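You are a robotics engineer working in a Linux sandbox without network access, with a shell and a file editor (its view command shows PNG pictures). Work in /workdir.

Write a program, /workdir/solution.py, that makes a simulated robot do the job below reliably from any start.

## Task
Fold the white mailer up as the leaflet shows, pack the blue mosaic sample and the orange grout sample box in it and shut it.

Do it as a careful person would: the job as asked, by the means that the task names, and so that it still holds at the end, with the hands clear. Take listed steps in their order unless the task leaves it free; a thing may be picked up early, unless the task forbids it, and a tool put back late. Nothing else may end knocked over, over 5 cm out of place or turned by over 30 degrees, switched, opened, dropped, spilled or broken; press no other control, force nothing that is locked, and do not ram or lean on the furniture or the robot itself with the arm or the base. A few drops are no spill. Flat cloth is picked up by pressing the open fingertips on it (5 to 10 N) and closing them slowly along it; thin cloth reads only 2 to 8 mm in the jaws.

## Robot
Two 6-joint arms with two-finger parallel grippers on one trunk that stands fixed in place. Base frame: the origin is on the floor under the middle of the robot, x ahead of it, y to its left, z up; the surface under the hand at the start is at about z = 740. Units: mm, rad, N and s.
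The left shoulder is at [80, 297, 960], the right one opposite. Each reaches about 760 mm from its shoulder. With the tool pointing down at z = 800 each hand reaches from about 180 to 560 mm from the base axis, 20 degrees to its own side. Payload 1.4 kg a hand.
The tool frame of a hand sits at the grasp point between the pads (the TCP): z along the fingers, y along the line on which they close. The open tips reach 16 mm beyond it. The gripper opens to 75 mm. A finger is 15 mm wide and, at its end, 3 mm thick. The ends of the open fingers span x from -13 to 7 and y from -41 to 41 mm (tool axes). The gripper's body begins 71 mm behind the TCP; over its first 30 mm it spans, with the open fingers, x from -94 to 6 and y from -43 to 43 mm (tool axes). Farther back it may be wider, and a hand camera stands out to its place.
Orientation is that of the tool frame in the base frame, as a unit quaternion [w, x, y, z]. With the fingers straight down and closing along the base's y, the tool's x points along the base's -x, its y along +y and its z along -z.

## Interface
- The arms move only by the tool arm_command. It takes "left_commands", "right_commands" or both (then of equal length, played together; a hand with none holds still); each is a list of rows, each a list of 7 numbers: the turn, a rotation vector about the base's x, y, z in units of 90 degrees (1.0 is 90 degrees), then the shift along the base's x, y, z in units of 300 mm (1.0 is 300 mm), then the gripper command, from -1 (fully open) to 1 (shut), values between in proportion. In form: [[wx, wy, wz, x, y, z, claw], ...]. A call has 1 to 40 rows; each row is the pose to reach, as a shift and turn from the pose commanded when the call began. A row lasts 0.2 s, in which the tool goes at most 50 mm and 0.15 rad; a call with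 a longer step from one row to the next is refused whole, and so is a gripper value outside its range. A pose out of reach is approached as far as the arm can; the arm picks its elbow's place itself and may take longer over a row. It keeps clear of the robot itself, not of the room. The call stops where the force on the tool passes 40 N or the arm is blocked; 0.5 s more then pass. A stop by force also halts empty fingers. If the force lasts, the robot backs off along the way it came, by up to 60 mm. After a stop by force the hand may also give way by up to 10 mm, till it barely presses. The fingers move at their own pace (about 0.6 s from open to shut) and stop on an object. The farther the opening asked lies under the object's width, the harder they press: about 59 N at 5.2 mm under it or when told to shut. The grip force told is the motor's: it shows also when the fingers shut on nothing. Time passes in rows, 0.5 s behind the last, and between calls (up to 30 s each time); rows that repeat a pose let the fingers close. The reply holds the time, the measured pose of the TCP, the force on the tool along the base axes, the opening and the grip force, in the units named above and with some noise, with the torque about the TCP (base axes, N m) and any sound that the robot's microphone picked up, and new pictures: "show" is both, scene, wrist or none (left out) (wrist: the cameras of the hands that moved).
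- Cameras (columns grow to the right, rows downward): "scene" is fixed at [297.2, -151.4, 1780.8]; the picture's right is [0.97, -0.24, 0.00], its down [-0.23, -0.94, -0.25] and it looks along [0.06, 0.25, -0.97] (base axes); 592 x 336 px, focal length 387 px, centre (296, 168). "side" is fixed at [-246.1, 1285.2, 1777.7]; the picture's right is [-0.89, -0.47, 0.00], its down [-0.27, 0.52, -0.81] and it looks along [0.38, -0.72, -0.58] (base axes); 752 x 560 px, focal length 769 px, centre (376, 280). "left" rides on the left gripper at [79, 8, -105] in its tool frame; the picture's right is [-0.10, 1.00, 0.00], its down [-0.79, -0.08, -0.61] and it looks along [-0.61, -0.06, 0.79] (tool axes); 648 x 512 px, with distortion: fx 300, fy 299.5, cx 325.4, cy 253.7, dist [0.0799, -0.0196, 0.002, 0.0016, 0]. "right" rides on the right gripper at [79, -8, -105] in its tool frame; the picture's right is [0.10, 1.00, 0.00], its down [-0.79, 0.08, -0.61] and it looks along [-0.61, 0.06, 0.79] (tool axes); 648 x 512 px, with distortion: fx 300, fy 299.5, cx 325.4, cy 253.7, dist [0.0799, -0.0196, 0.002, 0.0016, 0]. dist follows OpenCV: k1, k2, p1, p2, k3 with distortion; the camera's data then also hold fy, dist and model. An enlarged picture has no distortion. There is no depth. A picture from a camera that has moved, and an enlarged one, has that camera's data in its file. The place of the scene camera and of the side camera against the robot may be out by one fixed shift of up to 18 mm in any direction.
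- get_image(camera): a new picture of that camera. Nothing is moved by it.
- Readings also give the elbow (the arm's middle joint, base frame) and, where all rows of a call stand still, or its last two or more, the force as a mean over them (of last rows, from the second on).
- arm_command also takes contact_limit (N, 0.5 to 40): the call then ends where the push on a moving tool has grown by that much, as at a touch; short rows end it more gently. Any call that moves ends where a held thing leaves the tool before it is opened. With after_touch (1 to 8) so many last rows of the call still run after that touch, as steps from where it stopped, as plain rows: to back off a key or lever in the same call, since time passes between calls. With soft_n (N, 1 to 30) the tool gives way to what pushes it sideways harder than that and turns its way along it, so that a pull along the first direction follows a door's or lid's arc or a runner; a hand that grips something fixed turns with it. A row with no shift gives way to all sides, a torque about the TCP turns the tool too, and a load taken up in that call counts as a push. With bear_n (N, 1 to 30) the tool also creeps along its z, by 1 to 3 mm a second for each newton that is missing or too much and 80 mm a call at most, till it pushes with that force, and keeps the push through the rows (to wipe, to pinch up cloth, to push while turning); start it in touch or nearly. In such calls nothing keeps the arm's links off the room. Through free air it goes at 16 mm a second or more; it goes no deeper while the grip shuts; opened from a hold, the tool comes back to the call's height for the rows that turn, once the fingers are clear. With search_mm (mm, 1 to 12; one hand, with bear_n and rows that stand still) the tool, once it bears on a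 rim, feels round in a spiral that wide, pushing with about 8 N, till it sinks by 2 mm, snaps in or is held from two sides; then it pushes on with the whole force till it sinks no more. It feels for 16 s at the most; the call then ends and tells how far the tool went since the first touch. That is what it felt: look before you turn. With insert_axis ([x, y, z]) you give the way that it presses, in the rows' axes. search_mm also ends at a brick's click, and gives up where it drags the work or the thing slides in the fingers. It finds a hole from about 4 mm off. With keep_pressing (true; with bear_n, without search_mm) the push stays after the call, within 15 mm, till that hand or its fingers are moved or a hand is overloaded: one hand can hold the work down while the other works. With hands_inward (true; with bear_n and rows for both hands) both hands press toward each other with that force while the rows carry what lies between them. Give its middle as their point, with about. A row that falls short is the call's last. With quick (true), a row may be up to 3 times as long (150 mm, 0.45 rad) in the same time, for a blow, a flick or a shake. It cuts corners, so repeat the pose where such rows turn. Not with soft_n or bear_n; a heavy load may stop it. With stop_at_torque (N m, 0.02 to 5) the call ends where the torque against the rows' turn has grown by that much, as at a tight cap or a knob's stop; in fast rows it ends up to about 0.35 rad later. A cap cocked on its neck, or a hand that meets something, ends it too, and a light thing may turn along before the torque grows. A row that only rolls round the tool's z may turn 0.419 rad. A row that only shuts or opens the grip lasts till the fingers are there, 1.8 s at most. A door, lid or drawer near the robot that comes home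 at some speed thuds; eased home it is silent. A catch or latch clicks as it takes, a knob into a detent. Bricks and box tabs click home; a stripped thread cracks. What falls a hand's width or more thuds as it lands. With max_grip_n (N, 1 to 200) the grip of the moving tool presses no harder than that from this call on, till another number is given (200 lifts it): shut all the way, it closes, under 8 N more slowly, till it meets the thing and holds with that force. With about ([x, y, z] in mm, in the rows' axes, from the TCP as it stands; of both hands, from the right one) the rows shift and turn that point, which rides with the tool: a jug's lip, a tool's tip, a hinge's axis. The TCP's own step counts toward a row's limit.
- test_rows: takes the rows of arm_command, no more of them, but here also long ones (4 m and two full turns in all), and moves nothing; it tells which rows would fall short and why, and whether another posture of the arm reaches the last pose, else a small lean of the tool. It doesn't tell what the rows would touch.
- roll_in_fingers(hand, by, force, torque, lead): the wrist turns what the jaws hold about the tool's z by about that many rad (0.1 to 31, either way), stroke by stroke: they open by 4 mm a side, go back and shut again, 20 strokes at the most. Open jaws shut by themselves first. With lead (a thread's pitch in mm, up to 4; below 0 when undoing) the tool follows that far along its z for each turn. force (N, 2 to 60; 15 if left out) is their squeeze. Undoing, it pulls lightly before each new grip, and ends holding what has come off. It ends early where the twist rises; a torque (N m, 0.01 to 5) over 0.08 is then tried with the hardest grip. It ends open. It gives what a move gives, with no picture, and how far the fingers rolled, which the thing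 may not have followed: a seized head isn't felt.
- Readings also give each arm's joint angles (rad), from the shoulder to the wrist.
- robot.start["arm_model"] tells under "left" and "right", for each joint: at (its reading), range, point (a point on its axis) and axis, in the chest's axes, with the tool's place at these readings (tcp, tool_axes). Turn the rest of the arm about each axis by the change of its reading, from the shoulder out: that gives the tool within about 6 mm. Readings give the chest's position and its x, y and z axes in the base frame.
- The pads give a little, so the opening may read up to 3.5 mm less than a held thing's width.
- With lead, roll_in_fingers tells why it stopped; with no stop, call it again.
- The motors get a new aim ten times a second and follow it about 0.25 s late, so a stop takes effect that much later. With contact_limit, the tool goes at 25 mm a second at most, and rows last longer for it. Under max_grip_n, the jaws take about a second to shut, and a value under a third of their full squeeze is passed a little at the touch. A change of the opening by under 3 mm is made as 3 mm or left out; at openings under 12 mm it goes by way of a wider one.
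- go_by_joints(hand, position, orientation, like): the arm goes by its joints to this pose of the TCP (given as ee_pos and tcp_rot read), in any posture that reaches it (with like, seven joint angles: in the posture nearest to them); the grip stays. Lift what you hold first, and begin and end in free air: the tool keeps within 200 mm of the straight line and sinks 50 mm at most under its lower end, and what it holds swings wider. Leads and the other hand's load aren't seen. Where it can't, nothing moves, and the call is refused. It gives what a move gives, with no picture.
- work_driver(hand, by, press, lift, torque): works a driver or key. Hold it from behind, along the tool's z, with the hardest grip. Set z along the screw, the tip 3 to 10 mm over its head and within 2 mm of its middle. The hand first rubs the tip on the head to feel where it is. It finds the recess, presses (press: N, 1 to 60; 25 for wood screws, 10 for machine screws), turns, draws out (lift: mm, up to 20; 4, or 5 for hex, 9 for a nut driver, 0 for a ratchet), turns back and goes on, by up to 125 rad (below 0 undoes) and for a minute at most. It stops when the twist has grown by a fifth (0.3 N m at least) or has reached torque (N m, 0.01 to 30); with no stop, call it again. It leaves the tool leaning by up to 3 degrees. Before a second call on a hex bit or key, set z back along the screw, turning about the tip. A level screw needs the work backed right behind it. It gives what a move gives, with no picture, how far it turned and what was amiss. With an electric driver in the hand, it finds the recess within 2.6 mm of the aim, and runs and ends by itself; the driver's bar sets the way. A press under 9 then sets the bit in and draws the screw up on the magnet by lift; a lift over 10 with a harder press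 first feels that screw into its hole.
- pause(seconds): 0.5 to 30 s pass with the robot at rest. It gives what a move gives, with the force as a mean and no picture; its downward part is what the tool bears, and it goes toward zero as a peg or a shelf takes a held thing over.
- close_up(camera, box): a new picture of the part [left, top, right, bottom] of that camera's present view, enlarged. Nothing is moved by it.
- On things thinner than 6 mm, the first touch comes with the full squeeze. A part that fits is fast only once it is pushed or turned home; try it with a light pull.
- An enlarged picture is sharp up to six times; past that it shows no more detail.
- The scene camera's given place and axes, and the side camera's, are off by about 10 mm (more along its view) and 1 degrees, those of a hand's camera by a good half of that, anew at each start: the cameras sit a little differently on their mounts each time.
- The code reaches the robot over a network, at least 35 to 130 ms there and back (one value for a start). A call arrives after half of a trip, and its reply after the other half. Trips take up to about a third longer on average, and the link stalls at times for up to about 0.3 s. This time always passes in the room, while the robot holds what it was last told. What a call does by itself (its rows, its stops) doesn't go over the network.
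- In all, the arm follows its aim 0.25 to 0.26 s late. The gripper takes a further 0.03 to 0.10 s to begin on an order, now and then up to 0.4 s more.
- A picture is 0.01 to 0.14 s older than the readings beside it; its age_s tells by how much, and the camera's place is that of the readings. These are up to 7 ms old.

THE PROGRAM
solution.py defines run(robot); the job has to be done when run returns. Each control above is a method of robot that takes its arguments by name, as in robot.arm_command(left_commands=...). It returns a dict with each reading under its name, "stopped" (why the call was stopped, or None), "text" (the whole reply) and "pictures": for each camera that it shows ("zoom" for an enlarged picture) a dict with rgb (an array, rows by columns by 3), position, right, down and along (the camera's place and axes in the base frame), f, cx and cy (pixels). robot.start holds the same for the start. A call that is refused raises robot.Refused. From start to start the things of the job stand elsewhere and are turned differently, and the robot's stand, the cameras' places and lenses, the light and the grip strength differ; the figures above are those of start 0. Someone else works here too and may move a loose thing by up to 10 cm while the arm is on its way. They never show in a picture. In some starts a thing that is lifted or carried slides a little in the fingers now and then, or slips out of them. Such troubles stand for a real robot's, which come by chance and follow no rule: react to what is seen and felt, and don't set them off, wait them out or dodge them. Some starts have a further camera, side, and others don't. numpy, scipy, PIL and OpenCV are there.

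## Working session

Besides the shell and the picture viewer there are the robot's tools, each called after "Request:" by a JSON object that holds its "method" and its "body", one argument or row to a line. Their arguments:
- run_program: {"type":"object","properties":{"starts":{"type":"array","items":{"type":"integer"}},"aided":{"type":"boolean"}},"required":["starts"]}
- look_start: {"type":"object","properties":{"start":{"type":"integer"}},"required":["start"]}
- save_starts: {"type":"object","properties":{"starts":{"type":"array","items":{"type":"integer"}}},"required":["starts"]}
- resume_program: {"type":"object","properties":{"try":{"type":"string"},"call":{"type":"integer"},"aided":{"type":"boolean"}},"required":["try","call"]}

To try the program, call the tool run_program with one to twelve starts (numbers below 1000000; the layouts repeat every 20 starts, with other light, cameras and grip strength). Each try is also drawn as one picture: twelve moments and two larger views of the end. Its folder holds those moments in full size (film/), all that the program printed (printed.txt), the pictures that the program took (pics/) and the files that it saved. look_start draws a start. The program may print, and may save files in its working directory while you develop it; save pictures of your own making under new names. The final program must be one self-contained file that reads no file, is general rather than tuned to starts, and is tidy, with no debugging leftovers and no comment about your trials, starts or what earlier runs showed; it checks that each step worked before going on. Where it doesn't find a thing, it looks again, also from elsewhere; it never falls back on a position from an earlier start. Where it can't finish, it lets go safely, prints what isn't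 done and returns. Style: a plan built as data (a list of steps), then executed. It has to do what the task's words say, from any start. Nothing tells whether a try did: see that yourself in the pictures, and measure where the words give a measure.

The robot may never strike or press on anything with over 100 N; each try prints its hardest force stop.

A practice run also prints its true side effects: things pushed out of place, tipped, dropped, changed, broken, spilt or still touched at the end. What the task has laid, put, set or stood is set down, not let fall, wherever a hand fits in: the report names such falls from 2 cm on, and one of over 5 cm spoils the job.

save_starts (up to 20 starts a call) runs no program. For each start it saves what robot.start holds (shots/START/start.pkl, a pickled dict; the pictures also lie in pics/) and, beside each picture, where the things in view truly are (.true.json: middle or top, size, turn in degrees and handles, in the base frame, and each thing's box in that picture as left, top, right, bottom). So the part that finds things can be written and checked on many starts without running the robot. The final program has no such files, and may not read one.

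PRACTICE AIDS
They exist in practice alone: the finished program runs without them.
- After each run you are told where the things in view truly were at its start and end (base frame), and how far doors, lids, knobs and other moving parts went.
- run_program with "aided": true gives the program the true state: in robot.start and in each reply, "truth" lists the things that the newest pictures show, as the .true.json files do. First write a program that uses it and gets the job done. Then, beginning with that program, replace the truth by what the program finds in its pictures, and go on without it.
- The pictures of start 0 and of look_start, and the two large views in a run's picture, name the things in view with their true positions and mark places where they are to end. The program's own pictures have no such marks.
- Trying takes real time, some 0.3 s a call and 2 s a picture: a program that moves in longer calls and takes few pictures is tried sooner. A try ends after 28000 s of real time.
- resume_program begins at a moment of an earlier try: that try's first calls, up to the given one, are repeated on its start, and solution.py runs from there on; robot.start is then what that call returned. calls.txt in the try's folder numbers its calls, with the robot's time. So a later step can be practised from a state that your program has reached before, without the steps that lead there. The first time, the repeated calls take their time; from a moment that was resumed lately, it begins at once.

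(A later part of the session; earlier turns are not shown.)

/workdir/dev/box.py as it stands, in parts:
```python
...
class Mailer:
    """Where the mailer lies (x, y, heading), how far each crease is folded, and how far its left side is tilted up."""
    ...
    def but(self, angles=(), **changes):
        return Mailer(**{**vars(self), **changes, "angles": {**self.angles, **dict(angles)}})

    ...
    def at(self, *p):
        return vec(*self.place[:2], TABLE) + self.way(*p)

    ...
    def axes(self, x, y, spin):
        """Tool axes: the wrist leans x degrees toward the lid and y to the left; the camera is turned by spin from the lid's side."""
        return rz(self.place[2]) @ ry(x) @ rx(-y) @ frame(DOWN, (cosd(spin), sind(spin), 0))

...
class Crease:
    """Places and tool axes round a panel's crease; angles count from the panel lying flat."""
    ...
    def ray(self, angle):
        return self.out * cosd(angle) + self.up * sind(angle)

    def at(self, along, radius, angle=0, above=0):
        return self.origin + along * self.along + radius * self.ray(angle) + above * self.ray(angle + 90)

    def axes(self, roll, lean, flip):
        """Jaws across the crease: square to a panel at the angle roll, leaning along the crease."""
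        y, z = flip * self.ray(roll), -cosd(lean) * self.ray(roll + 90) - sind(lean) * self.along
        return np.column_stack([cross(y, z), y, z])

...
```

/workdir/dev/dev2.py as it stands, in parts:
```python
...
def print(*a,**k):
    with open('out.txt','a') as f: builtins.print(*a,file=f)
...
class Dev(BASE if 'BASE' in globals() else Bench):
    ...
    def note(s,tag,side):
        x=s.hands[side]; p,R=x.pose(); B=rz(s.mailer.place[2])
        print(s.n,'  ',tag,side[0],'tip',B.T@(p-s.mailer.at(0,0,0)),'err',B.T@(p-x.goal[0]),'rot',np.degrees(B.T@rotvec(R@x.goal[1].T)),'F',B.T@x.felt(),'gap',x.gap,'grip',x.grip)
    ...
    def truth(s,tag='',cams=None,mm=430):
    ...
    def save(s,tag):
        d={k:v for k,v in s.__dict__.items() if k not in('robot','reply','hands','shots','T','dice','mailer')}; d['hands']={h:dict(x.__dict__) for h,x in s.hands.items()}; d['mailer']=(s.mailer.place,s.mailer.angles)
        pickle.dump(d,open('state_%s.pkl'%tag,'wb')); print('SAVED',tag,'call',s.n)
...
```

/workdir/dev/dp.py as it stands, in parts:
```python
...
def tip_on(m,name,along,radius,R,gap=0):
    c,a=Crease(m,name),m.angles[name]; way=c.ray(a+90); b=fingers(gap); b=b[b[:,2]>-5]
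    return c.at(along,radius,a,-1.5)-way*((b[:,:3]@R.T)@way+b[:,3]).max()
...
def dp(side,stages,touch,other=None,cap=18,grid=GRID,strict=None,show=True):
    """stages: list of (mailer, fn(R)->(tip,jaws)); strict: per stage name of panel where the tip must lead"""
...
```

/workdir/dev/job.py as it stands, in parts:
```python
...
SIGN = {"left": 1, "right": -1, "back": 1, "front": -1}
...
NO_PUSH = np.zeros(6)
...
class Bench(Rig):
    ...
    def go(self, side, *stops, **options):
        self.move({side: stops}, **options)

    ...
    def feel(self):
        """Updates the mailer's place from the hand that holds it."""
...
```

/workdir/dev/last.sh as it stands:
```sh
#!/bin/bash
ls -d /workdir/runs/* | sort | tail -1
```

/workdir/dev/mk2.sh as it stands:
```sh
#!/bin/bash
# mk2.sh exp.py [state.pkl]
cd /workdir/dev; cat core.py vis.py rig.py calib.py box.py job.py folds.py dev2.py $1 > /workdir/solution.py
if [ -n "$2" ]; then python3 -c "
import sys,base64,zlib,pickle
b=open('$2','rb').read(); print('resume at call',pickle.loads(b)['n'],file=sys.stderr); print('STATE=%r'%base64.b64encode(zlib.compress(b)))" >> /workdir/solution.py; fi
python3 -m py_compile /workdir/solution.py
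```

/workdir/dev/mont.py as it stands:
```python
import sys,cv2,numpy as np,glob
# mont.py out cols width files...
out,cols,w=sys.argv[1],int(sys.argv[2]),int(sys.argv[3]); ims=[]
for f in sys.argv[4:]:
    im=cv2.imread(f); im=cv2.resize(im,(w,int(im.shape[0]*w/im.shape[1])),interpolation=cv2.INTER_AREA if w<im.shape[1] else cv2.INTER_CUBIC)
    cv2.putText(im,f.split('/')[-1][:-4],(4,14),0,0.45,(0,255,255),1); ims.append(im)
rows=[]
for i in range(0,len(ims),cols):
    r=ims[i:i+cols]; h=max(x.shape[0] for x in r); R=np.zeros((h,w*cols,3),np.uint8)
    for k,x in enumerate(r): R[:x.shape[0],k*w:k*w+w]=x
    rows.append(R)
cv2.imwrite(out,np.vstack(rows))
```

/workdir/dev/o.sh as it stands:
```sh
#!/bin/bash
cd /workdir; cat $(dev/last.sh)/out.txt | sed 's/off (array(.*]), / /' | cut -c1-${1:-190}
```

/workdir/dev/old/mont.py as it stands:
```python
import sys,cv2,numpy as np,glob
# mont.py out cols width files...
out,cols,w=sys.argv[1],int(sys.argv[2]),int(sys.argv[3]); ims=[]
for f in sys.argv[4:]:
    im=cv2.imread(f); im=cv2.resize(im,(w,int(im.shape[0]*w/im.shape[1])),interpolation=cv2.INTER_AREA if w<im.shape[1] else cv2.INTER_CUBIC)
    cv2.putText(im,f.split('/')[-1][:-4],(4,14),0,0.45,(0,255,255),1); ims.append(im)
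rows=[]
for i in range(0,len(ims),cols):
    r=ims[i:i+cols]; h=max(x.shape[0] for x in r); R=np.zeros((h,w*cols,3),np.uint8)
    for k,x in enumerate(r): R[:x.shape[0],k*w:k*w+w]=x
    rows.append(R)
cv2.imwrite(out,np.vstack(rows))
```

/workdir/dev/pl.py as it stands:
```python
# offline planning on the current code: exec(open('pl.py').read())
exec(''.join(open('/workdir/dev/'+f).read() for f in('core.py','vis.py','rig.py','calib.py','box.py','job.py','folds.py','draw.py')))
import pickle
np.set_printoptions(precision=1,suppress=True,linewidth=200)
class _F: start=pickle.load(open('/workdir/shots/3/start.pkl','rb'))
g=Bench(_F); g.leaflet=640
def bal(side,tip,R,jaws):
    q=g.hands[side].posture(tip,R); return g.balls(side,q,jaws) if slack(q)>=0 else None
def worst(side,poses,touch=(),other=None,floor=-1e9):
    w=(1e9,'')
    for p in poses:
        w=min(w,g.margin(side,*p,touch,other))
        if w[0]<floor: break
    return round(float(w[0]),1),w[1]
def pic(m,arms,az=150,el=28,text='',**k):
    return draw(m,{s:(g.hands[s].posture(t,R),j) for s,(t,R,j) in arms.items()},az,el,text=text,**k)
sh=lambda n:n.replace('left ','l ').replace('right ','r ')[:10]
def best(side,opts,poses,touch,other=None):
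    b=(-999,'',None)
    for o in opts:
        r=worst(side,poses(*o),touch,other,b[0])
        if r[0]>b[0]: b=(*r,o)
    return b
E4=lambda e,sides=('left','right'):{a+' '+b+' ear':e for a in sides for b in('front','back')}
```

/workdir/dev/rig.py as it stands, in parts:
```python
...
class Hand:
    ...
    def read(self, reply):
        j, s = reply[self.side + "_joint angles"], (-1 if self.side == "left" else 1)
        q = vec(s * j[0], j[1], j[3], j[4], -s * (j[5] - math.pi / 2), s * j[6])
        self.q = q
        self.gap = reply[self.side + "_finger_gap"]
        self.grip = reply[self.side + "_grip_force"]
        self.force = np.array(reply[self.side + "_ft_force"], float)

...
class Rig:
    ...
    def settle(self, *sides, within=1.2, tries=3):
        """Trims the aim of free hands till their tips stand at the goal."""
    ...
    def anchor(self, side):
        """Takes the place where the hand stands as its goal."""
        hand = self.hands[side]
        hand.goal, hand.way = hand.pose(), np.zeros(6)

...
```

Request:
{"method": "resume_program", "body": {
  "try": "055_start3",
  "call": 161,
  "aided": true
}}

```text
start 3: the program ran to its end; ended at 347 s after 96 calls; force stops 0; side effects: sample mailer front is still touched; sample mailer left side is still touched; sample mailer left inner is still touched; picture: runs/056_start3/film.png
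truly, at the start (base frame, mm): white mailer middle [397.0, 145.0, 741.0], turned -91.0 degrees; blue mosaic sample middle [439.0, -185.0, 760.0], turned -83.0 degrees; white mailer inside top [401.0, 145.0, 743.0], turned -91.0 degrees; orange grout sample box middle [528.0, -176.0, 761.0], turned -88.0 degrees; white mailer front wall middle [302.0, 147.0, 741.0], turned to 0.0 degrees (shut 90.0, open 0.0); white mailer left front ear middle [305.0, 275.0, 741.0], turned to -0.0 degrees (shut 90.0, open 0.0); white mailer left outer wall middle [400.0, 280.0, 741.0], turned to 0.0 degrees (shut 90.0, open 0.0); white mailer left wall top middle [400.0, 314.0, 741.0], turned to 0.0 degrees (shut 90.0, open 0.0); white mailer back wall middle [493.0, 143.0, 741.0], turned to -0.0 degrees (shut 90.0, open 0.0); white mailer left back ear middle [494.0, 271.0, 741.0], turned to 0.0 degrees (shut 90.0, open 0.0); white mailer right front ear middle [300.0, 18.0, 741.0], turned to -0.0 degrees (shut 90.0, open 0.0); white mailer left inner wall middle [401.0, 349.0, 741.0], turned to 0.0 degrees (shut 90.0, open 0.0); white mailer right outer wall middle [394.0, 10.0, 741.0], turned to 0.0 degrees (shut 90.0, open 0.0); blue work shorts middle [514.0, -368.0, 772.0], its own corners (two of the hem, then the upper outer ends) [[554.0, -320.0, 741.0], [444.0, -340.0, 741.0], [427.0, -317.0, 766.0], [557.0, -277.0, 745.0]], the middle of its top edge [429.0, -360.0, 785.0], 20% lying open; white mailer right wall top middle [393.0, -25.0, 741.0], turned to 0.0 degrees (shut 90.0, open 0.0); white mailer right back ear middle [489.0, 14.0, 741.0], turned to 0.0 degrees (shut 90.0, open 0.0)
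truly, at the end (base frame, mm): white mailer middle [405.0, 215.0, 741.0], turned -93.0 degrees; blue mosaic sample middle [439.0, -185.0, 760.0], turned -83.0 degrees; white mailer inside top [409.0, 215.0, 743.0], turned -93.0 degrees; orange grout sample box middle [528.0, -176.0, 761.0], turned -88.0 degrees; white mailer left inner wall middle [409.0, 305.0, 775.0], turned to 84.6 degrees (shut 90.0, open 0.0); white mailer left outer wall middle [410.0, 318.0, 773.0], turned to 89.0 degrees (shut 90.0, open 0.0); white mailer left front ear middle [372.0, 317.0, 774.0], turned to 89.5 degrees (shut 90.0, open 0.0); white mailer left wall top middle [410.0, 315.0, 805.0], turned to 82.8 degrees (shut 90.0, open 0.0); white mailer right front ear middle [332.0, 90.0, 772.0], turned to 1.5 degrees (shut 90.0, open 0.0); white mailer left back ear middle [447.0, 313.0, 773.0], turned to 89.5 degrees (shut 90.0, open 0.0); white mailer front wall middle [338.0, 218.0, 773.0], turned to 85.9 degrees (shut 90.0, open 0.0); white mailer right outer wall middle [397.0, 80.0, 742.0], turned to 0.6 degrees (shut 90.0, open 0.0); white mailer right wall top middle [395.0, 45.0, 742.0], turned to 1.2 degrees (shut 90.0, open 0.0); white mailer left lid wing middle [482.0, 326.0, 868.0], turned to 0.1 degrees (shut 90.0, open 0.0); white mailer back wall middle [470.0, 211.0, 773.0], turned to 86.9 degrees (shut 90.0, open 0.0); white mailer right inner wall middle [394.0, 11.0, 744.0], turned to 0.6 degrees (shut 90.0, open 0.0)
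truly, parts that move: white mailer front wall turns from 90 (shut) to 0 (open) degrees: 0 at the start, -0.2 to 88.2 on the way, 85.9 at the end; white mailer left front ear turns from 90 (shut) to 0 (open) degrees: -0 at the start, -0 to 153.9 on the way, 89.5 at the end; white mailer left outer wall turns from 90 (shut) to 0 (open) degrees: 0 at the start, 0 to 90.4 on the way, 89 at the end; white mailer left wall top turns from 90 (shut) to 0 (open) degrees: 0 at the start, 0 to 99.1 on the way, 82.8 at the end; white mailer back wall turns from 90 (shut) to 0 (open) degrees: -0 at the start, -0 to 92.1 on the way, 86.9 at the end; white mailer left back ear turns from 90 (shut) to 0 (open) degrees: 0 at the start, -17.8 to 151.4 on the way, 89.5 at the end; white mailer right front ear turns from 90 (shut) to 0 (open) degrees: -0 at the start, -0 to 1.5 on the way, 1.5 at the end; white mailer left inner wall turns from 90 (shut) to 0 (open) degrees: 0 at the start, 0 to 84.6 on the way, 84.6 at the end
```

```bash
cd /workdir/dev; ./o.sh 200 | sed 's/off (array([^)]*)//' | tail -48; ls ../runs/056_start3/pics | tail -8
```

```text
191    track [ 1.2  1.1 -0.3] l tip [-40.4  66.5  17.6] err [-1.8 -0.   1.1] rot [-0.3  0.5  0.1] F [-0.6 -1.3 -2.1] gap 0.0 grip 27.6
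192    track [ 1.3  1.  -0.3] l tip [-42.9  64.5  16.4] err [-1.1  0.2 -0. ] rot [-0.2  0.5 -0.2] F [-0.3 -1.2 -2.1] gap 0.0 grip 28.1
193 t=0 ear box [398.5 221.4  -1.2]  742.0, 0) B=80.9 F=87.7 LBE=88.8 LFE=153.8 RBE=-18.1
199 t=0 look box [397.5 221.4  -1.2]  741.0, 0) F=87.7 LBE=88.8 LFE=90.3 RBE=-18.1
   choose left 15 ('left wing', (-20, 0, 270))
205    stood l tip [ 29.6 100.5  60. ] err [-3.3 -0.1  1.1] rot [-0.4  0.2 -0.1] F [-0.8  0.2 -2.9] gap 0.0 grip 28.0
206 t=0 stood box [397.5 221.4  -1.2]  741.0, 0) B=92.1 F=87.7 LBE=89.0 LFE=90.3
210 t=0 look box [397.5 221.4  -1.2]  741.0, 0) B=89.1 F=87.7 LBE=88.8 LFE=90.3
SAVED e call 212
   choose left 18 ('table', (-8, -27, 1))
219 t=0 under box [403.5 220.4  -1.3]  759.0, 7) B=88.1 F=86.5 LBE=88.8 LFE=90.3 RBE=-18.1 RO=2.3 RT=4.1
221    track [-0.1 -0.1  0.2] l tip [ -7.5 211.9  28.2] err [ 0.5  0.7 -0.8] rot [ 0.4 -0.1  0.2] F [-0.7 -1.3  0.5] gap 0.0 grip 27.9
222 t=0  box [403.5 221.4  -1.5]  741.0, 0) B=86.9 F=86.1 LBE=88.8 LFE=90.2 LI=6.5 LO=13.4 LT=7.2 RBE=-18.1
223    track [-0.2  0.1  0.3] l tip [ -7.7 199.8  54.9] err [ 0.3 -0.7 -0.2] rot [-0.2 -0.2  0.2] F [-0.3 -1.5  1. ] gap 0.0 grip 27.8
224 t=0  box [403.5 221.4  -1.5]  742.0, 0) F=86.1 LBE=88.8 LFE=90.2 LI=8.1 LO=24.2 LT=9.0 RBE=-18.1
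225    track [-0.2 -0.1  0.3] l tip [ -8.1 188.7  70.8] err [-0.1  1.  -0.3] rot [ 0.2 -0.3  0.2] F [ 0.4 -1.9  0.5] gap 14.9 grip 0.0
226 t=0  box [403.5 221.4  -1.5]  742.0, 0) F=86.1 LBE=88.8 LFE=90.2 LI=7.1 LO=38.5 LT=8.1 RBE=-18.1
227    track [ 0.1  0.1 -0. ] l tip [ -9.1 169.2  82.3] err [-1.1 -1.5  1.4] rot [-0.3 -0.   0. ] F [ 0.7 -1.9  0.1] gap 33.9 grip 0.2
228 t=0  box [403.5 221.4  -1.5]  741.0, 0) F=86.1 LBE=88.8 LFE=90.2 LI=7.0 LO=54.9 LT=8.0 RBE=-18.1
229    track [ 0.5 -0.2 -0.5] l tip [ -8.9 151.7  86. ] err [-0.9 -0.   1.7] rot [0.  0.  0.2] F [ 1.1 -2.3 -0.6] gap 50.9 grip 0.1
230 t=0  box [403.5 221.4  -1.5]  741.0, 0) F=86.0 LBE=88.8 LFE=90.2 LI=6.5 LO=68.6 LT=7.3 RBE=-18.1
231    track [ 0.   0.4 -0. ] l tip [ -7.2 130.   80.7] err [ 0.8 -1.1 -1.2] rot [ 0.3 -0.3 -0.2] F [ 0.4 -1.5 -0.3] gap 66.9 grip 0.1
232 t=0  box [403.5 221.4  -1.5]  742.0, 0) F=86.0 LBE=88.8 LFE=90.2 LI=5.9 LO=83.0 LT=6.8 RBE=-18.1
233    track [-0.3 -0.1 -0. ] l tip [ -5.7 109.   78.9] err [ 2.3  2.7 -0.3] rot [ 0.9 -0.7  0.4] F [ 0.  -2.3 -0.9] gap 69.8 grip 0.2
234 t=0  box [403.5 221.4  -1.5]  741.0, 0) F=86.0 LBE=90.1 LFE=90.2 LI=10.8 LO=90.4 LT=13.1 RBE=-18.1
235    track [-0.6 -0.4  0.1] l tip [-6.1 99.3 73.8] err [ 1.9  1.9 -0.6] rot [ 0.2 -0.4  0.4] F [ 0. -3. -2.] gap 69.8 grip 0.0
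236 t=0  box [403.5 221.4  -1.5]  742.0, 0) B=86.9 F=86.0 LBE=90.1 LFE=90.2 LI=13.4 LO=90.4 LT=25.2
237    track [-0.4 -0.5 -0.2] l tip [-8.5 87.  69.3] err [-0.5 -0.1  1. ] rot [-0.4  0.1  0.6] F [-0.  -4.9 -2.4] gap 65.9 grip 1.5
238 t=0  box [403.5 221.4  -1.5]  741.0, 0) B=86.9 F=86.0 LBE=90.4 LFE=90.5 LI=13.0 LO=90.4 LT=39.5
239    track [-0.2 -0.6 -0.5] l tip [-8.5 83.4 64.5] err [-0.5 -0.4  1. ] rot [-0.4  0.1  0.3] F [ 0.3 -4.6 -3.8] gap 62.1 grip 1.1
240 t=0  box [403.5 221.4  -1.5]  741.0, 0) B=86.9 F=86.0 LBE=90.4 LFE=90.5 LI=13.0 LO=90.4 LT=54.0
241    track [ 0.  -0.7 -1.2] l tip [-8.  81.3 60.1] err [-0.  -0.6  2. ] rot [-0.5 -0.1  0.2] F [ 0.8 -4.7 -5. ] gap 58.2 grip 0.9
242 t=0  box [403.5 220.4  -1.5]  741.0, 0) B=86.9 F=86.0 LBE=90.4 LFE=90.5 LI=12.5 LO=90.4 LT=67.7
243    track [ 0.1 -0.7 -1.5] l tip [-7.8 80.9 53.2] err [ 0.2 -0.4  0.8] rot [-0.4  0.1 -0. ] F [ 1.3 -4.5 -5.9] gap 52.5 grip 1.0
244 t=0  box [403.5 220.4  -1.5]  741.0, 0) B=86.9 F=86.0 LBE=90.4 LFE=90.5 LI=11.2 LO=90.4 LT=85.1
245    track [ 0.4 -0.6 -2.1] l tip [-8.5 81.1 48. ] err [-0.5 -1.2  1.2] rot [-0.3 -0.2  0.1] F [ 0.9 -3.8 -5.6] gap 46.7 grip 1.6
246 t=0  box [404.5 220.4  -1.6]  741.0, 0) B=86.9 F=86.0 LBE=90.4 LFE=90.4 LI=11.5 LO=90.4 LT=98.6
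247    track [ 0.8 -0.4 -2.9] l tip [-8.7 83.  43.2] err [-0.7 -1.5  1.5] rot [-0.7 -0.1 -0.1] F [ 1.5 -3.2 -6.3] gap 39.0 grip 2.5
248 t=0  box [404.5 220.4  -1.7]  741.0, 0) B=86.9 F=86.0 LBE=90.3 LFE=90.2 LI=27.0 LO=90.4 LT=99.1
TEXT 249 ['stopped in row 1 (left hand): the held thing left the tool; the commanded pose is now the measured one'] stopped in row 1 (left hand): the held thing left the tool; the commanded pose is no
250    track [ 0.7 -0.1 -2.9] l tip [-6.9 86.3 35.8] err [ 1.1 -1.6  0.7] rot [ 0.  -0.5 -0.2] F [ 2.1 -2.5 -8.4] gap 31.7 grip 3.0
251 t=0  box [404.5 220.4  -1.8]  742.0, 0) B=86.9 F=86.0 LBE=90.0 LFE=90.0 LI=45.5 LO=90.4 LT=99.1
TEXT 252 ['stopped in row 1 (left hand): the held thing left the tool; the commanded pose is now the measured one'] stopped in row 1 (left hand): the held thing left the tool; the commanded pose is no
253    track [ 0.4  0.3 -2.8] l tip [-5.5 89.9 29.2] err [ 2.5 -2.5  0.8] rot [-0.5 -1.  -0.7] F [ 1.3 -1.9 -6.8] gap 24.0 grip 2.3
254 t=0  box [404.5 220.4  -1.8]  742.0, 0) B=86.9 F=86.1 LBE=90.0 LFE=90.0 LI=59.8 LO=90.4 LT=99.0
255    closed l tip [-5.9 94.5 29.2] err [ 2.1 -4.7  5.7] rot [-2.7 -0.9  0.1] F [  3.3   1.4 -10.1] gap 17.1 grip 49.6
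257 t=0 closed box [405.5 220.4  -2. ]  741.0, 0) B=86.9 F=85.9 LBE=89.5 LFE=89.5 LI=84.6 LO=89.0 LT=82.8
SAVED f call 257
291_zoom.json
291_zoom.png
294_zoom.json
294_zoom.png
296_zoom.json
296_zoom.png
297_zoom.json
297_zoom.png
```

```bash
cd /workdir/dev; P=../runs/056_start3/pics; python3 mont.py /tmp/m.png 2 1400 $P/291_zoom.png $P/294_zoom.png $P/296_zoom.png $P/297_zoom.png
```

```text
(no output)
```

View /tmp/m.png

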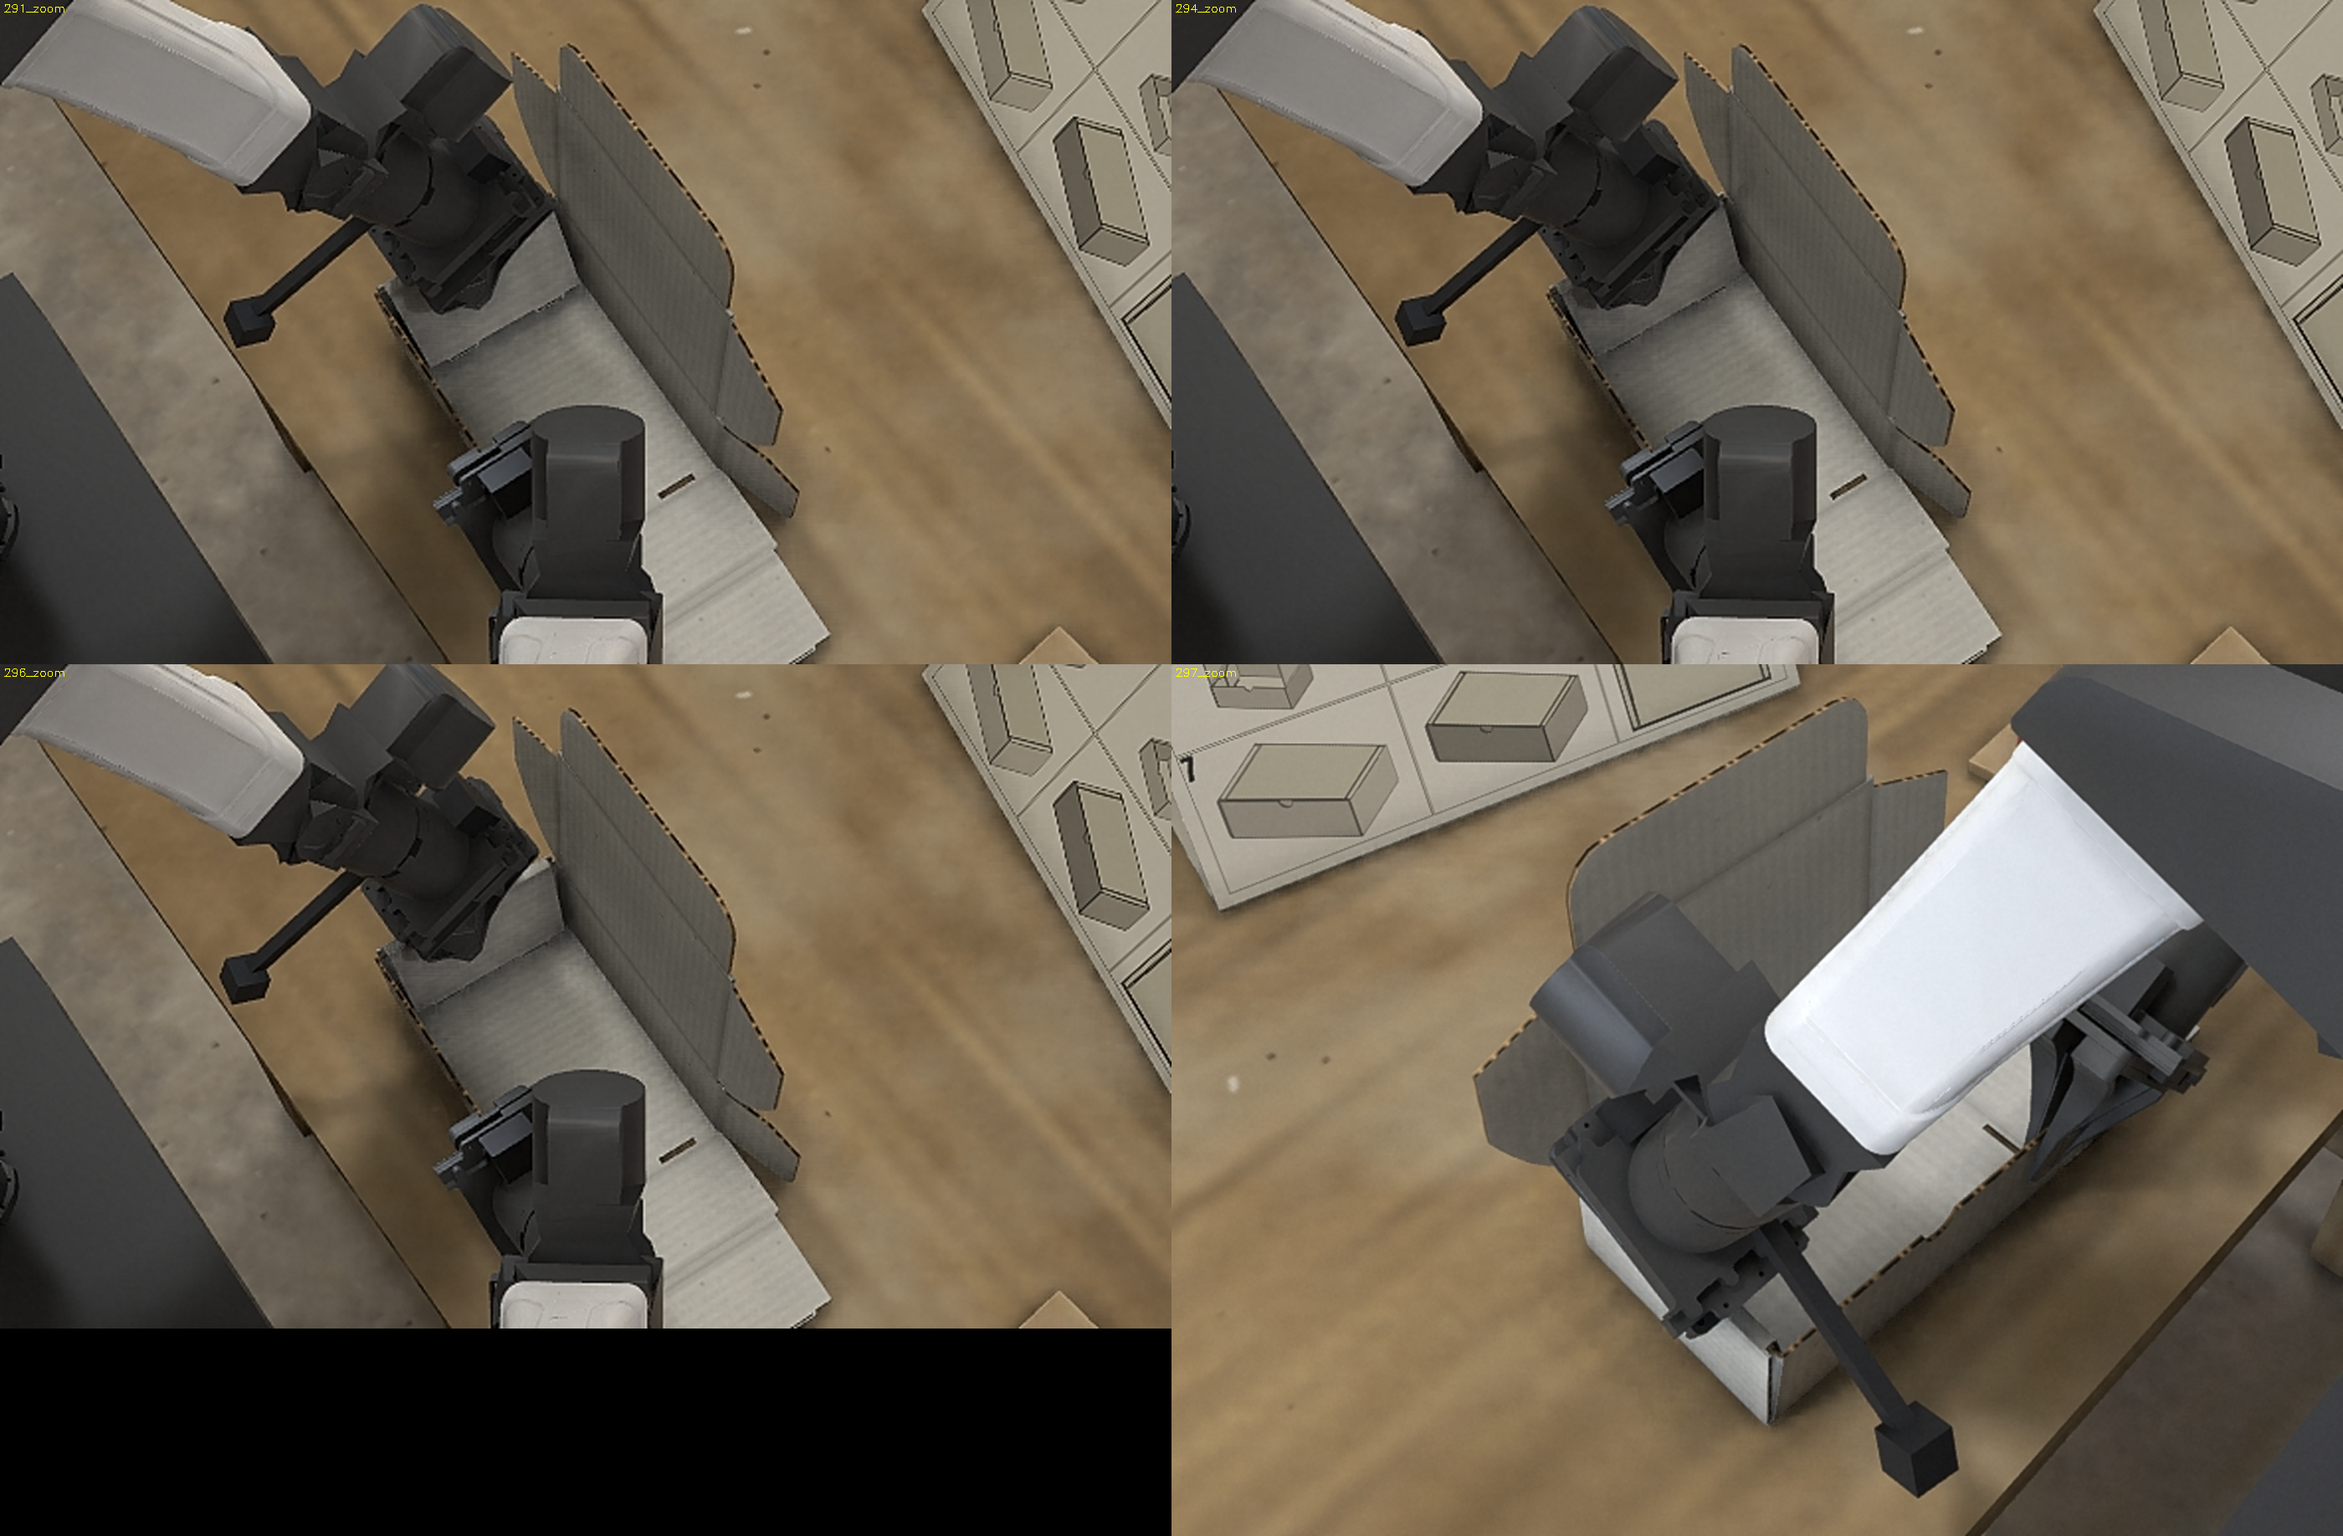

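```bash
cd /workdir/dev
cat > x1.py <<'E'
def exp(g):
    h=g.hands['left']
    def rep(t): g.note(t,'left'); g.truth('',['scene']); return h.gap<11.5
    def st(z,roll,gap,jaws,push=None):
        c=Crease(g.mailer,'left outer'); R=c.axes(roll,-27,1)
        top=c.at(-8,1.5+max(0,(63-z)*math.tan(math.radians(roll))),0,z)
        return top-c.ray(roll)*gap/2,R,jaws,push
    g.anchor('left'); g.go('left',(None,None,0,NO_PUSH),rest=6)
    if not rep('eased'):
        g.anchor('left'); g.go('left',(None,None,27,NO_PUSH),rest=3); g.feel()
        g.go('left',st(18,9,33,33,NO_PUSH),step=5,turn=3); g.settle('left'); rep('deep')
        g.go('left',st(18,9,24,20),rest=2); rep('touch')
        g.go('left',st(18,9,20,0),rest=3); rep('squeeze')
        for r in (6,3,0):
            g.go('left',st(18,r,max(9,h.gap-3),0),rest=2); rep('roll %d'%r)
    g.truth('end'); g.save('g')
E
./mk2.sh x1.py ../runs/056_start3/state_f.pkl
```

```text
resume at call 257
```

Request:
{"method": "resume_program", "body": {
  "try": "056_start3",
  "call": 257,
  "aided": true
}}

```text
start 3: the program ran to its end; ended at 362 s after 20 calls; force stops 0; side effects: sample mailer front is still touched; sample mailer left side is still touched; sample mailer left inner is still touched; picture: runs/057_start3/film.png
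truly, at the start (base frame, mm): white mailer middle [397.0, 145.0, 741.0], turned -91.0 degrees; blue mosaic sample middle [439.0, -185.0, 760.0], turned -83.0 degrees; white mailer inside top [401.0, 145.0, 743.0], turned -91.0 degrees; orange grout sample box middle [528.0, -176.0, 761.0], turned -88.0 degrees; white mailer front wall middle [302.0, 147.0, 741.0], turned to 0.0 degrees (shut 90.0, open 0.0); white mailer left front ear middle [305.0, 275.0, 741.0], turned to -0.0 degrees (shut 90.0, open 0.0); white mailer left outer wall middle [400.0, 280.0, 741.0], turned to 0.0 degrees (shut 90.0, open 0.0); white mailer left wall top middle [400.0, 314.0, 741.0], turned to 0.0 degrees (shut 90.0, open 0.0); white mailer back wall middle [493.0, 143.0, 741.0], turned to -0.0 degrees (shut 90.0, open 0.0); white mailer left back ear middle [494.0, 271.0, 741.0], turned to 0.0 degrees (shut 90.0, open 0.0); white mailer right front ear middle [300.0, 18.0, 741.0], turned to -0.0 degrees (shut 90.0, open 0.0); white mailer left inner wall middle [401.0, 349.0, 741.0], turned to 0.0 degrees (shut 90.0, open 0.0); white mailer right outer wall middle [394.0, 10.0, 741.0], turned to 0.0 degrees (shut 90.0, open 0.0); blue work shorts middle [514.0, -368.0, 772.0], its own corners (two of the hem, then the upper outer ends) [[554.0, -320.0, 741.0], [444.0, -340.0, 741.0], [427.0, -317.0, 766.0], [557.0, -277.0, 745.0]], the middle of its top edge [429.0, -360.0, 785.0], 20% lying open; white mailer right wall top middle [393.0, -25.0, 741.0], turned to 0.0 degrees (shut 90.0, open 0.0); white mailer right back ear middle [489.0, 14.0, 741.0], turned to 0.0 degrees (shut 90.0, open 0.0)
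truly, at the end (base frame, mm): white mailer middle [406.0, 217.0, 743.0], turned -93.0 degrees; blue mosaic sample middle [439.0, -185.0, 760.0], turned -83.0 degrees; white mailer inside top [410.0, 216.0, 745.0], turned -93.0 degrees; orange grout sample box middle [528.0, -176.0, 761.0], turned -88.0 degrees; white mailer left outer wall middle [411.0, 319.0, 776.0], turned to 90.1 degrees (shut 90.0, open 0.0); white mailer left inner wall middle [411.0, 313.0, 779.0], turned to 114.5 degrees (shut 90.0, open 0.0); white mailer left front ear middle [373.0, 318.0, 777.0], turned to 89.7 degrees (shut 90.0, open 0.0); white mailer left wall top middle [411.0, 316.0, 809.0], turned to 65.4 degrees (shut 90.0, open 0.0); white mailer right front ear middle [333.0, 91.0, 772.0], turned to 1.4 degrees (shut 90.0, open 0.0); white mailer left back ear middle [448.0, 314.0, 776.0], turned to 89.7 degrees (shut 90.0, open 0.0); white mailer front wall middle [339.0, 220.0, 775.0], turned to 85.3 degrees (shut 90.0, open 0.0); white mailer right outer wall middle [399.0, 82.0, 742.0], turned to 0.8 degrees (shut 90.0, open 0.0); white mailer right wall top middle [397.0, 47.0, 742.0], turned to 1.2 degrees (shut 90.0, open 0.0); white mailer back wall middle [472.0, 213.0, 774.0], turned to 86.2 degrees (shut 90.0, open 0.0); white mailer left lid wing middle [485.0, 327.0, 871.0], turned to 0.1 degrees (shut 90.0, open 0.0); white mailer right inner wall middle [395.0, 13.0, 743.0], turned to 0.6 degrees (shut 90.0, open 0.0)
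truly, parts that move: white mailer front wall turns from 90 (shut) to 0 (open) degrees: 0 at the start, 0 to 87.9 on the way, 85.3 at the end; white mailer left front ear turns from 90 (shut) to 0 (open) degrees: -0 at the start, -0 to 153.9 on the way, 89.7 at the end; white mailer left outer wall turns from 90 (shut) to 0 (open) degrees: 0 at the start, 0 to 90.4 on the way, 90.1 at the end; white mailer left wall top turns from 90 (shut) to 0 (open) degrees: 0 at the start, 0 to 99.1 on the way, 65.4 at the end; white mailer back wall turns from 90 (shut) to 0 (open) degrees: -0 at the start, -0 to 92.1 on the way, 86.2 at the end; white mailer left back ear turns from 90 (shut) to 0 (open) degrees: 0 at the start, -17.8 to 151.4 on the way, 89.7 at the end; white mailer right front ear turns from 90 (shut) to 0 (open) degrees: -0 at the start, -0 to 1.5 on the way, 1.4 at the end; white mailer left inner wall turns from 90 (shut) to 0 (open) degrees: 0 at the start, 0 to 114.5 on the way, 114.5 at the end
```

```bash
cd /workdir/dev; ./o.sh 200 | sed 's/off (array([^)]*)//' | tail -48
```

```text
258    eased l tip [-5.2 94.  30.2] err [ 0.7 -0.5  1. ] rot [-0.9 -0.2 -0.1] F [-0.9  0.2  2.3] gap 14.9 grip 37.0
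259 t=0  box [405.5 220.4  -1.9]  742.0, 0) B=86.9 F=86.0 LBE=89.5 LFE=89.5 LI=93.7 LO=89.1 LT=76.8
264    deep l tip [-8.2 93.3 17.5] err [-0.2 -2.   0.6] rot [-0.3 -0.   0. ] F [-0.9  2.2  2.4] gap 33.0 grip 0.6
265 t=0  box [405.5 221.4  -1.7]  742.0, 0) B=86.9 F=85.6 LBE=89.5 LFE=89.4 LI=80.4 LO=89.0 LT=85.5
266    touch l tip [-6.4 93.  17.8] err [ 1.6 -6.7  0.2] rot [-1.9 -0.2 -0.1] F [ 0.5  1.4 -0.3] gap 20.5 grip 2.8
267 t=0  box [406.5 220.4  -2.1]  742.0, 0) B=86.8 F=85.5 LBE=91.5 LFE=90.9 LI=100.4 LO=90.4 LT=71.6
268    squeeze l tip [-5.2 94.7 18.3] err [ 2.8 -7.1  0.3] rot [-4.5 -0.7  0.6] F [-0.7  3.1  2.5] gap 9.4 grip 58.4
269 t=0  box [406.5 219.4  -2.2]  742.0, 0) B=86.8 F=85.6 LBE=90.0 LFE=90.0 LI=112.0 LO=90.4 LT=68.0
270    roll 6 l tip [-6.2 95.5 19.7] err [ 1.8 -9.2  0.7] rot [-2.8 -0.6  0.3] F [-1.9  2.5  3.6] gap 8.8 grip 55.7
271 t=0  box [406.5 221.4  -2.1]  743.0, 1) B=86.6 F=85.6 LBE=89.9 LFE=89.9 LI=112.6 LO=90.4 LT=67.4
272    roll 3 l tip [-6.2 95.6 19.3] err [ 1.8 -6.7  0.1] rot [-1.7 -0.5 -0.2] F [-0.3  1.3 -1.2] gap 8.3 grip 52.1
273 t=0  box [406.5 221.4  -1.8]  743.0, 1) B=86.2 F=85.5 LBE=89.7 LFE=89.7 LI=113.8 LO=90.1 LT=66.2
274    roll 0 l tip [-5.9 95.7 20.1] err [ 2.1 -4.3  0.6] rot [ 0.1 -0.4 -1. ] F [-0.4  0.4 -0.5] gap 8.3 grip 53.0
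275 t=0  box [406.5 222.4  -1.8]  743.0, 1) B=86.2 F=85.3 LBE=89.7 LFE=89.7 LI=114.5 LO=90.1 LT=65.4
277 t=0 end box [406.5 222.4  -1.8]  743.0, 1) B=86.2 F=85.3 LBE=89.7 LFE=89.7 LI=114.5 LO=90.1 LT=65.4
SAVED g call 277
```

```bash
cd /workdir; grep "box \[" runs/057_start3/out.txt | cut -c1-110 | tail -5; grep "box \[" runs/056_start3/out.txt | cut -c1-110 | sed -n '4,30p' | awk 'NR%2==1'
```

```text
269 t=0  box [406.5 219.4  -2.2] off (array([ 2.4, -7.4, -0.8]), 742.0, 0) B=86.8 F=85.6 LBE=90.0 LFE=90.0 LI=
271 t=0  box [406.5 221.4  -2.1] off (array([ 2.4, -5.4, -0.8]), 743.0, 1) B=86.6 F=85.6 LBE=89.9 LFE=89.9 LI=
273 t=0  box [406.5 221.4  -1.8] off (array([ 2.4, -5.4, -0.5]), 743.0, 1) B=86.2 F=85.5 LBE=89.7 LFE=89.7 LI=
275 t=0  box [406.5 222.4  -1.8] off (array([ 2.4, -4.4, -0.5]), 743.0, 1) B=86.2 F=85.3 LBE=89.7 LFE=89.7 LI=
277 t=0 end box [406.5 222.4  -1.8] off (array([ 2.4, -4.4, -0.5]), 743.0, 1) B=86.2 F=85.3 LBE=89.7 LFE=89.7 
199 t=0 look box [397.5 221.4  -1.2] off (array([ 0. , -1. , -0.1]), 741.0, 0) F=87.7 LBE=88.8 LFE=90.3 RBE=-1
210 t=0 look box [397.5 221.4  -1.2] off (array([ 0., -0., -0.]), 741.0, 0) B=89.1 F=87.7 LBE=88.8 LFE=90.3
222 t=0  box [403.5 221.4  -1.5] off (array([ 2.4, -1.5, -0.4]), 741.0, 0) B=86.9 F=86.1 LBE=88.8 LFE=90.2 LI=
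226 t=0  box [403.5 221.4  -1.5] off (array([ 2.4, -1.5, -0.4]), 742.0, 0) F=86.1 LBE=88.8 LFE=90.2 LI=7.1 LO=
230 t=0  box [403.5 221.4  -1.5] off (array([ 2.4, -1.5, -0.4]), 741.0, 0) F=86.0 LBE=88.8 LFE=90.2 LI=6.5 LO=
234 t=0  box [403.5 221.4  -1.5] off (array([ 2.4, -1.5, -0.4]), 741.0, 0) F=86.0 LBE=90.1 LFE=90.2 LI=10.8 LO
238 t=0  box [403.5 221.4  -1.5] off (array([ 2.4, -1.5, -0.4]), 741.0, 0) B=86.9 F=86.0 LBE=90.4 LFE=90.5 LI=
242 t=0  box [403.5 220.4  -1.5] off (array([ 2.4, -2.5, -0.3]), 741.0, 0) B=86.9 F=86.0 LBE=90.4 LFE=90.5 LI=
246 t=0  box [404.5 220.4  -1.6] off (array([ 3.4, -2.5, -0.5]), 741.0, 0) B=86.9 F=86.0 LBE=90.4 LFE=90.4 LI=
251 t=0  box [404.5 220.4  -1.8] off (array([ 3.4, -2.5, -0.7]), 742.0, 0) B=86.9 F=86.0 LBE=90.0 LFE=90.0 LI=
257 t=0 closed box [405.5 220.4  -2. ] off (array([ 4.4, -2.5, -0.8]), 741.0, 0) B=86.9 F=85.9 LBE=89.5 LFE=89
```

```bash
cd /workdir/dev
cat > /tmp/a2.py <<'E'
exec(open('/workdir/dev/dp.py').read())
base={'back':86,'front':86,'left back ear':90,'left front ear':90,'lid':-4,'left outer':90,'left top':90,'left inner':90}
for place in ((385,270,0),(385,270,-12),(385,270,12)):
    m=Mailer(place,base); c=Crease(m,'left outer')
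    other=bal('left',c.at(-8,-3.3,0,20),c.axes(0,-27,1),9)
    print(place, worst('left',[(c.at(-8,-3.3,0,20),c.axes(0,-27,1),9,m)],('left outer','left top','left inner','left front ear','left back ear')))
    for name in ('right back ear','right front ear'):
        angles=[-8,20,50,80,105,125,140,155]; sg=SIGN[name.split()[1]]
        st=[(m.but({name:a}),lambda R,a=a:(tip_on(m.but({name:a}),name,sg*(64+np.interp(a,(0,95,150),(17,27,14))),42,R),0)) for a in angles]
        dp('right',st,(name,),other,strict=[name]*len(angles))
        m=m.but({name:90})
E
time python3 /tmp/a2.py
```

```text
(385, 270, 0) (28.5, 'left top')
15,-60,202:9lead | 15,-60,202:25 | 0,-60,180:28 | -30,-60,157:27 | -45,-45,135:30 | -45,-45,135:21 | -45,-30,112:16r front ea | -45,-30,112:18
-30,-45,270:20 | -30,-45,270:32 | -15,-45,270:24 | -15,-45,247:23 | 0,-45,247:28 | 0,-45,247:22 | 0,-30,225:16lid | 0,-30,225:13front
(385, 270, -12) (28.4, 'left top')
30,-45,225:30 | 0,-60,202:30 | -45,-45,157:24 | -45,-30,180:20 | -45,-30,202:19 | -30,-45,225:12r inner | -30,-30,247:24 | -30,-30,247:28
-15,-15,292:12lead | -15,-30,292:26 | 0,-45,292:24 | 0,-45,292:22 | 15,-45,292:27 | 15,-45,292:17r back ear | 15,-45,292:14lead | 15,-30,270:17reach
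(385, 270, 12) (23.4, 'trunk')
-60,-60,112:-10table | -15,-60,157:18table | -30,-45,135:38 | -30,-45,135:39 | -30,-45,135:26 | -30,-30,112:24 | -30,-30,112:19 | -45,-30,112:18
-45,-30,247:30 | -45,-30,247:33 | -30,-45,247:21 | -15,-45,247:23 | 0,-45,247:28 | 0,-45,247:22 | 0,-45,247:13front | 15,-45,270:13r wing
real	0m41.117s
user	0m41.091s
sys	0m0.140s
```

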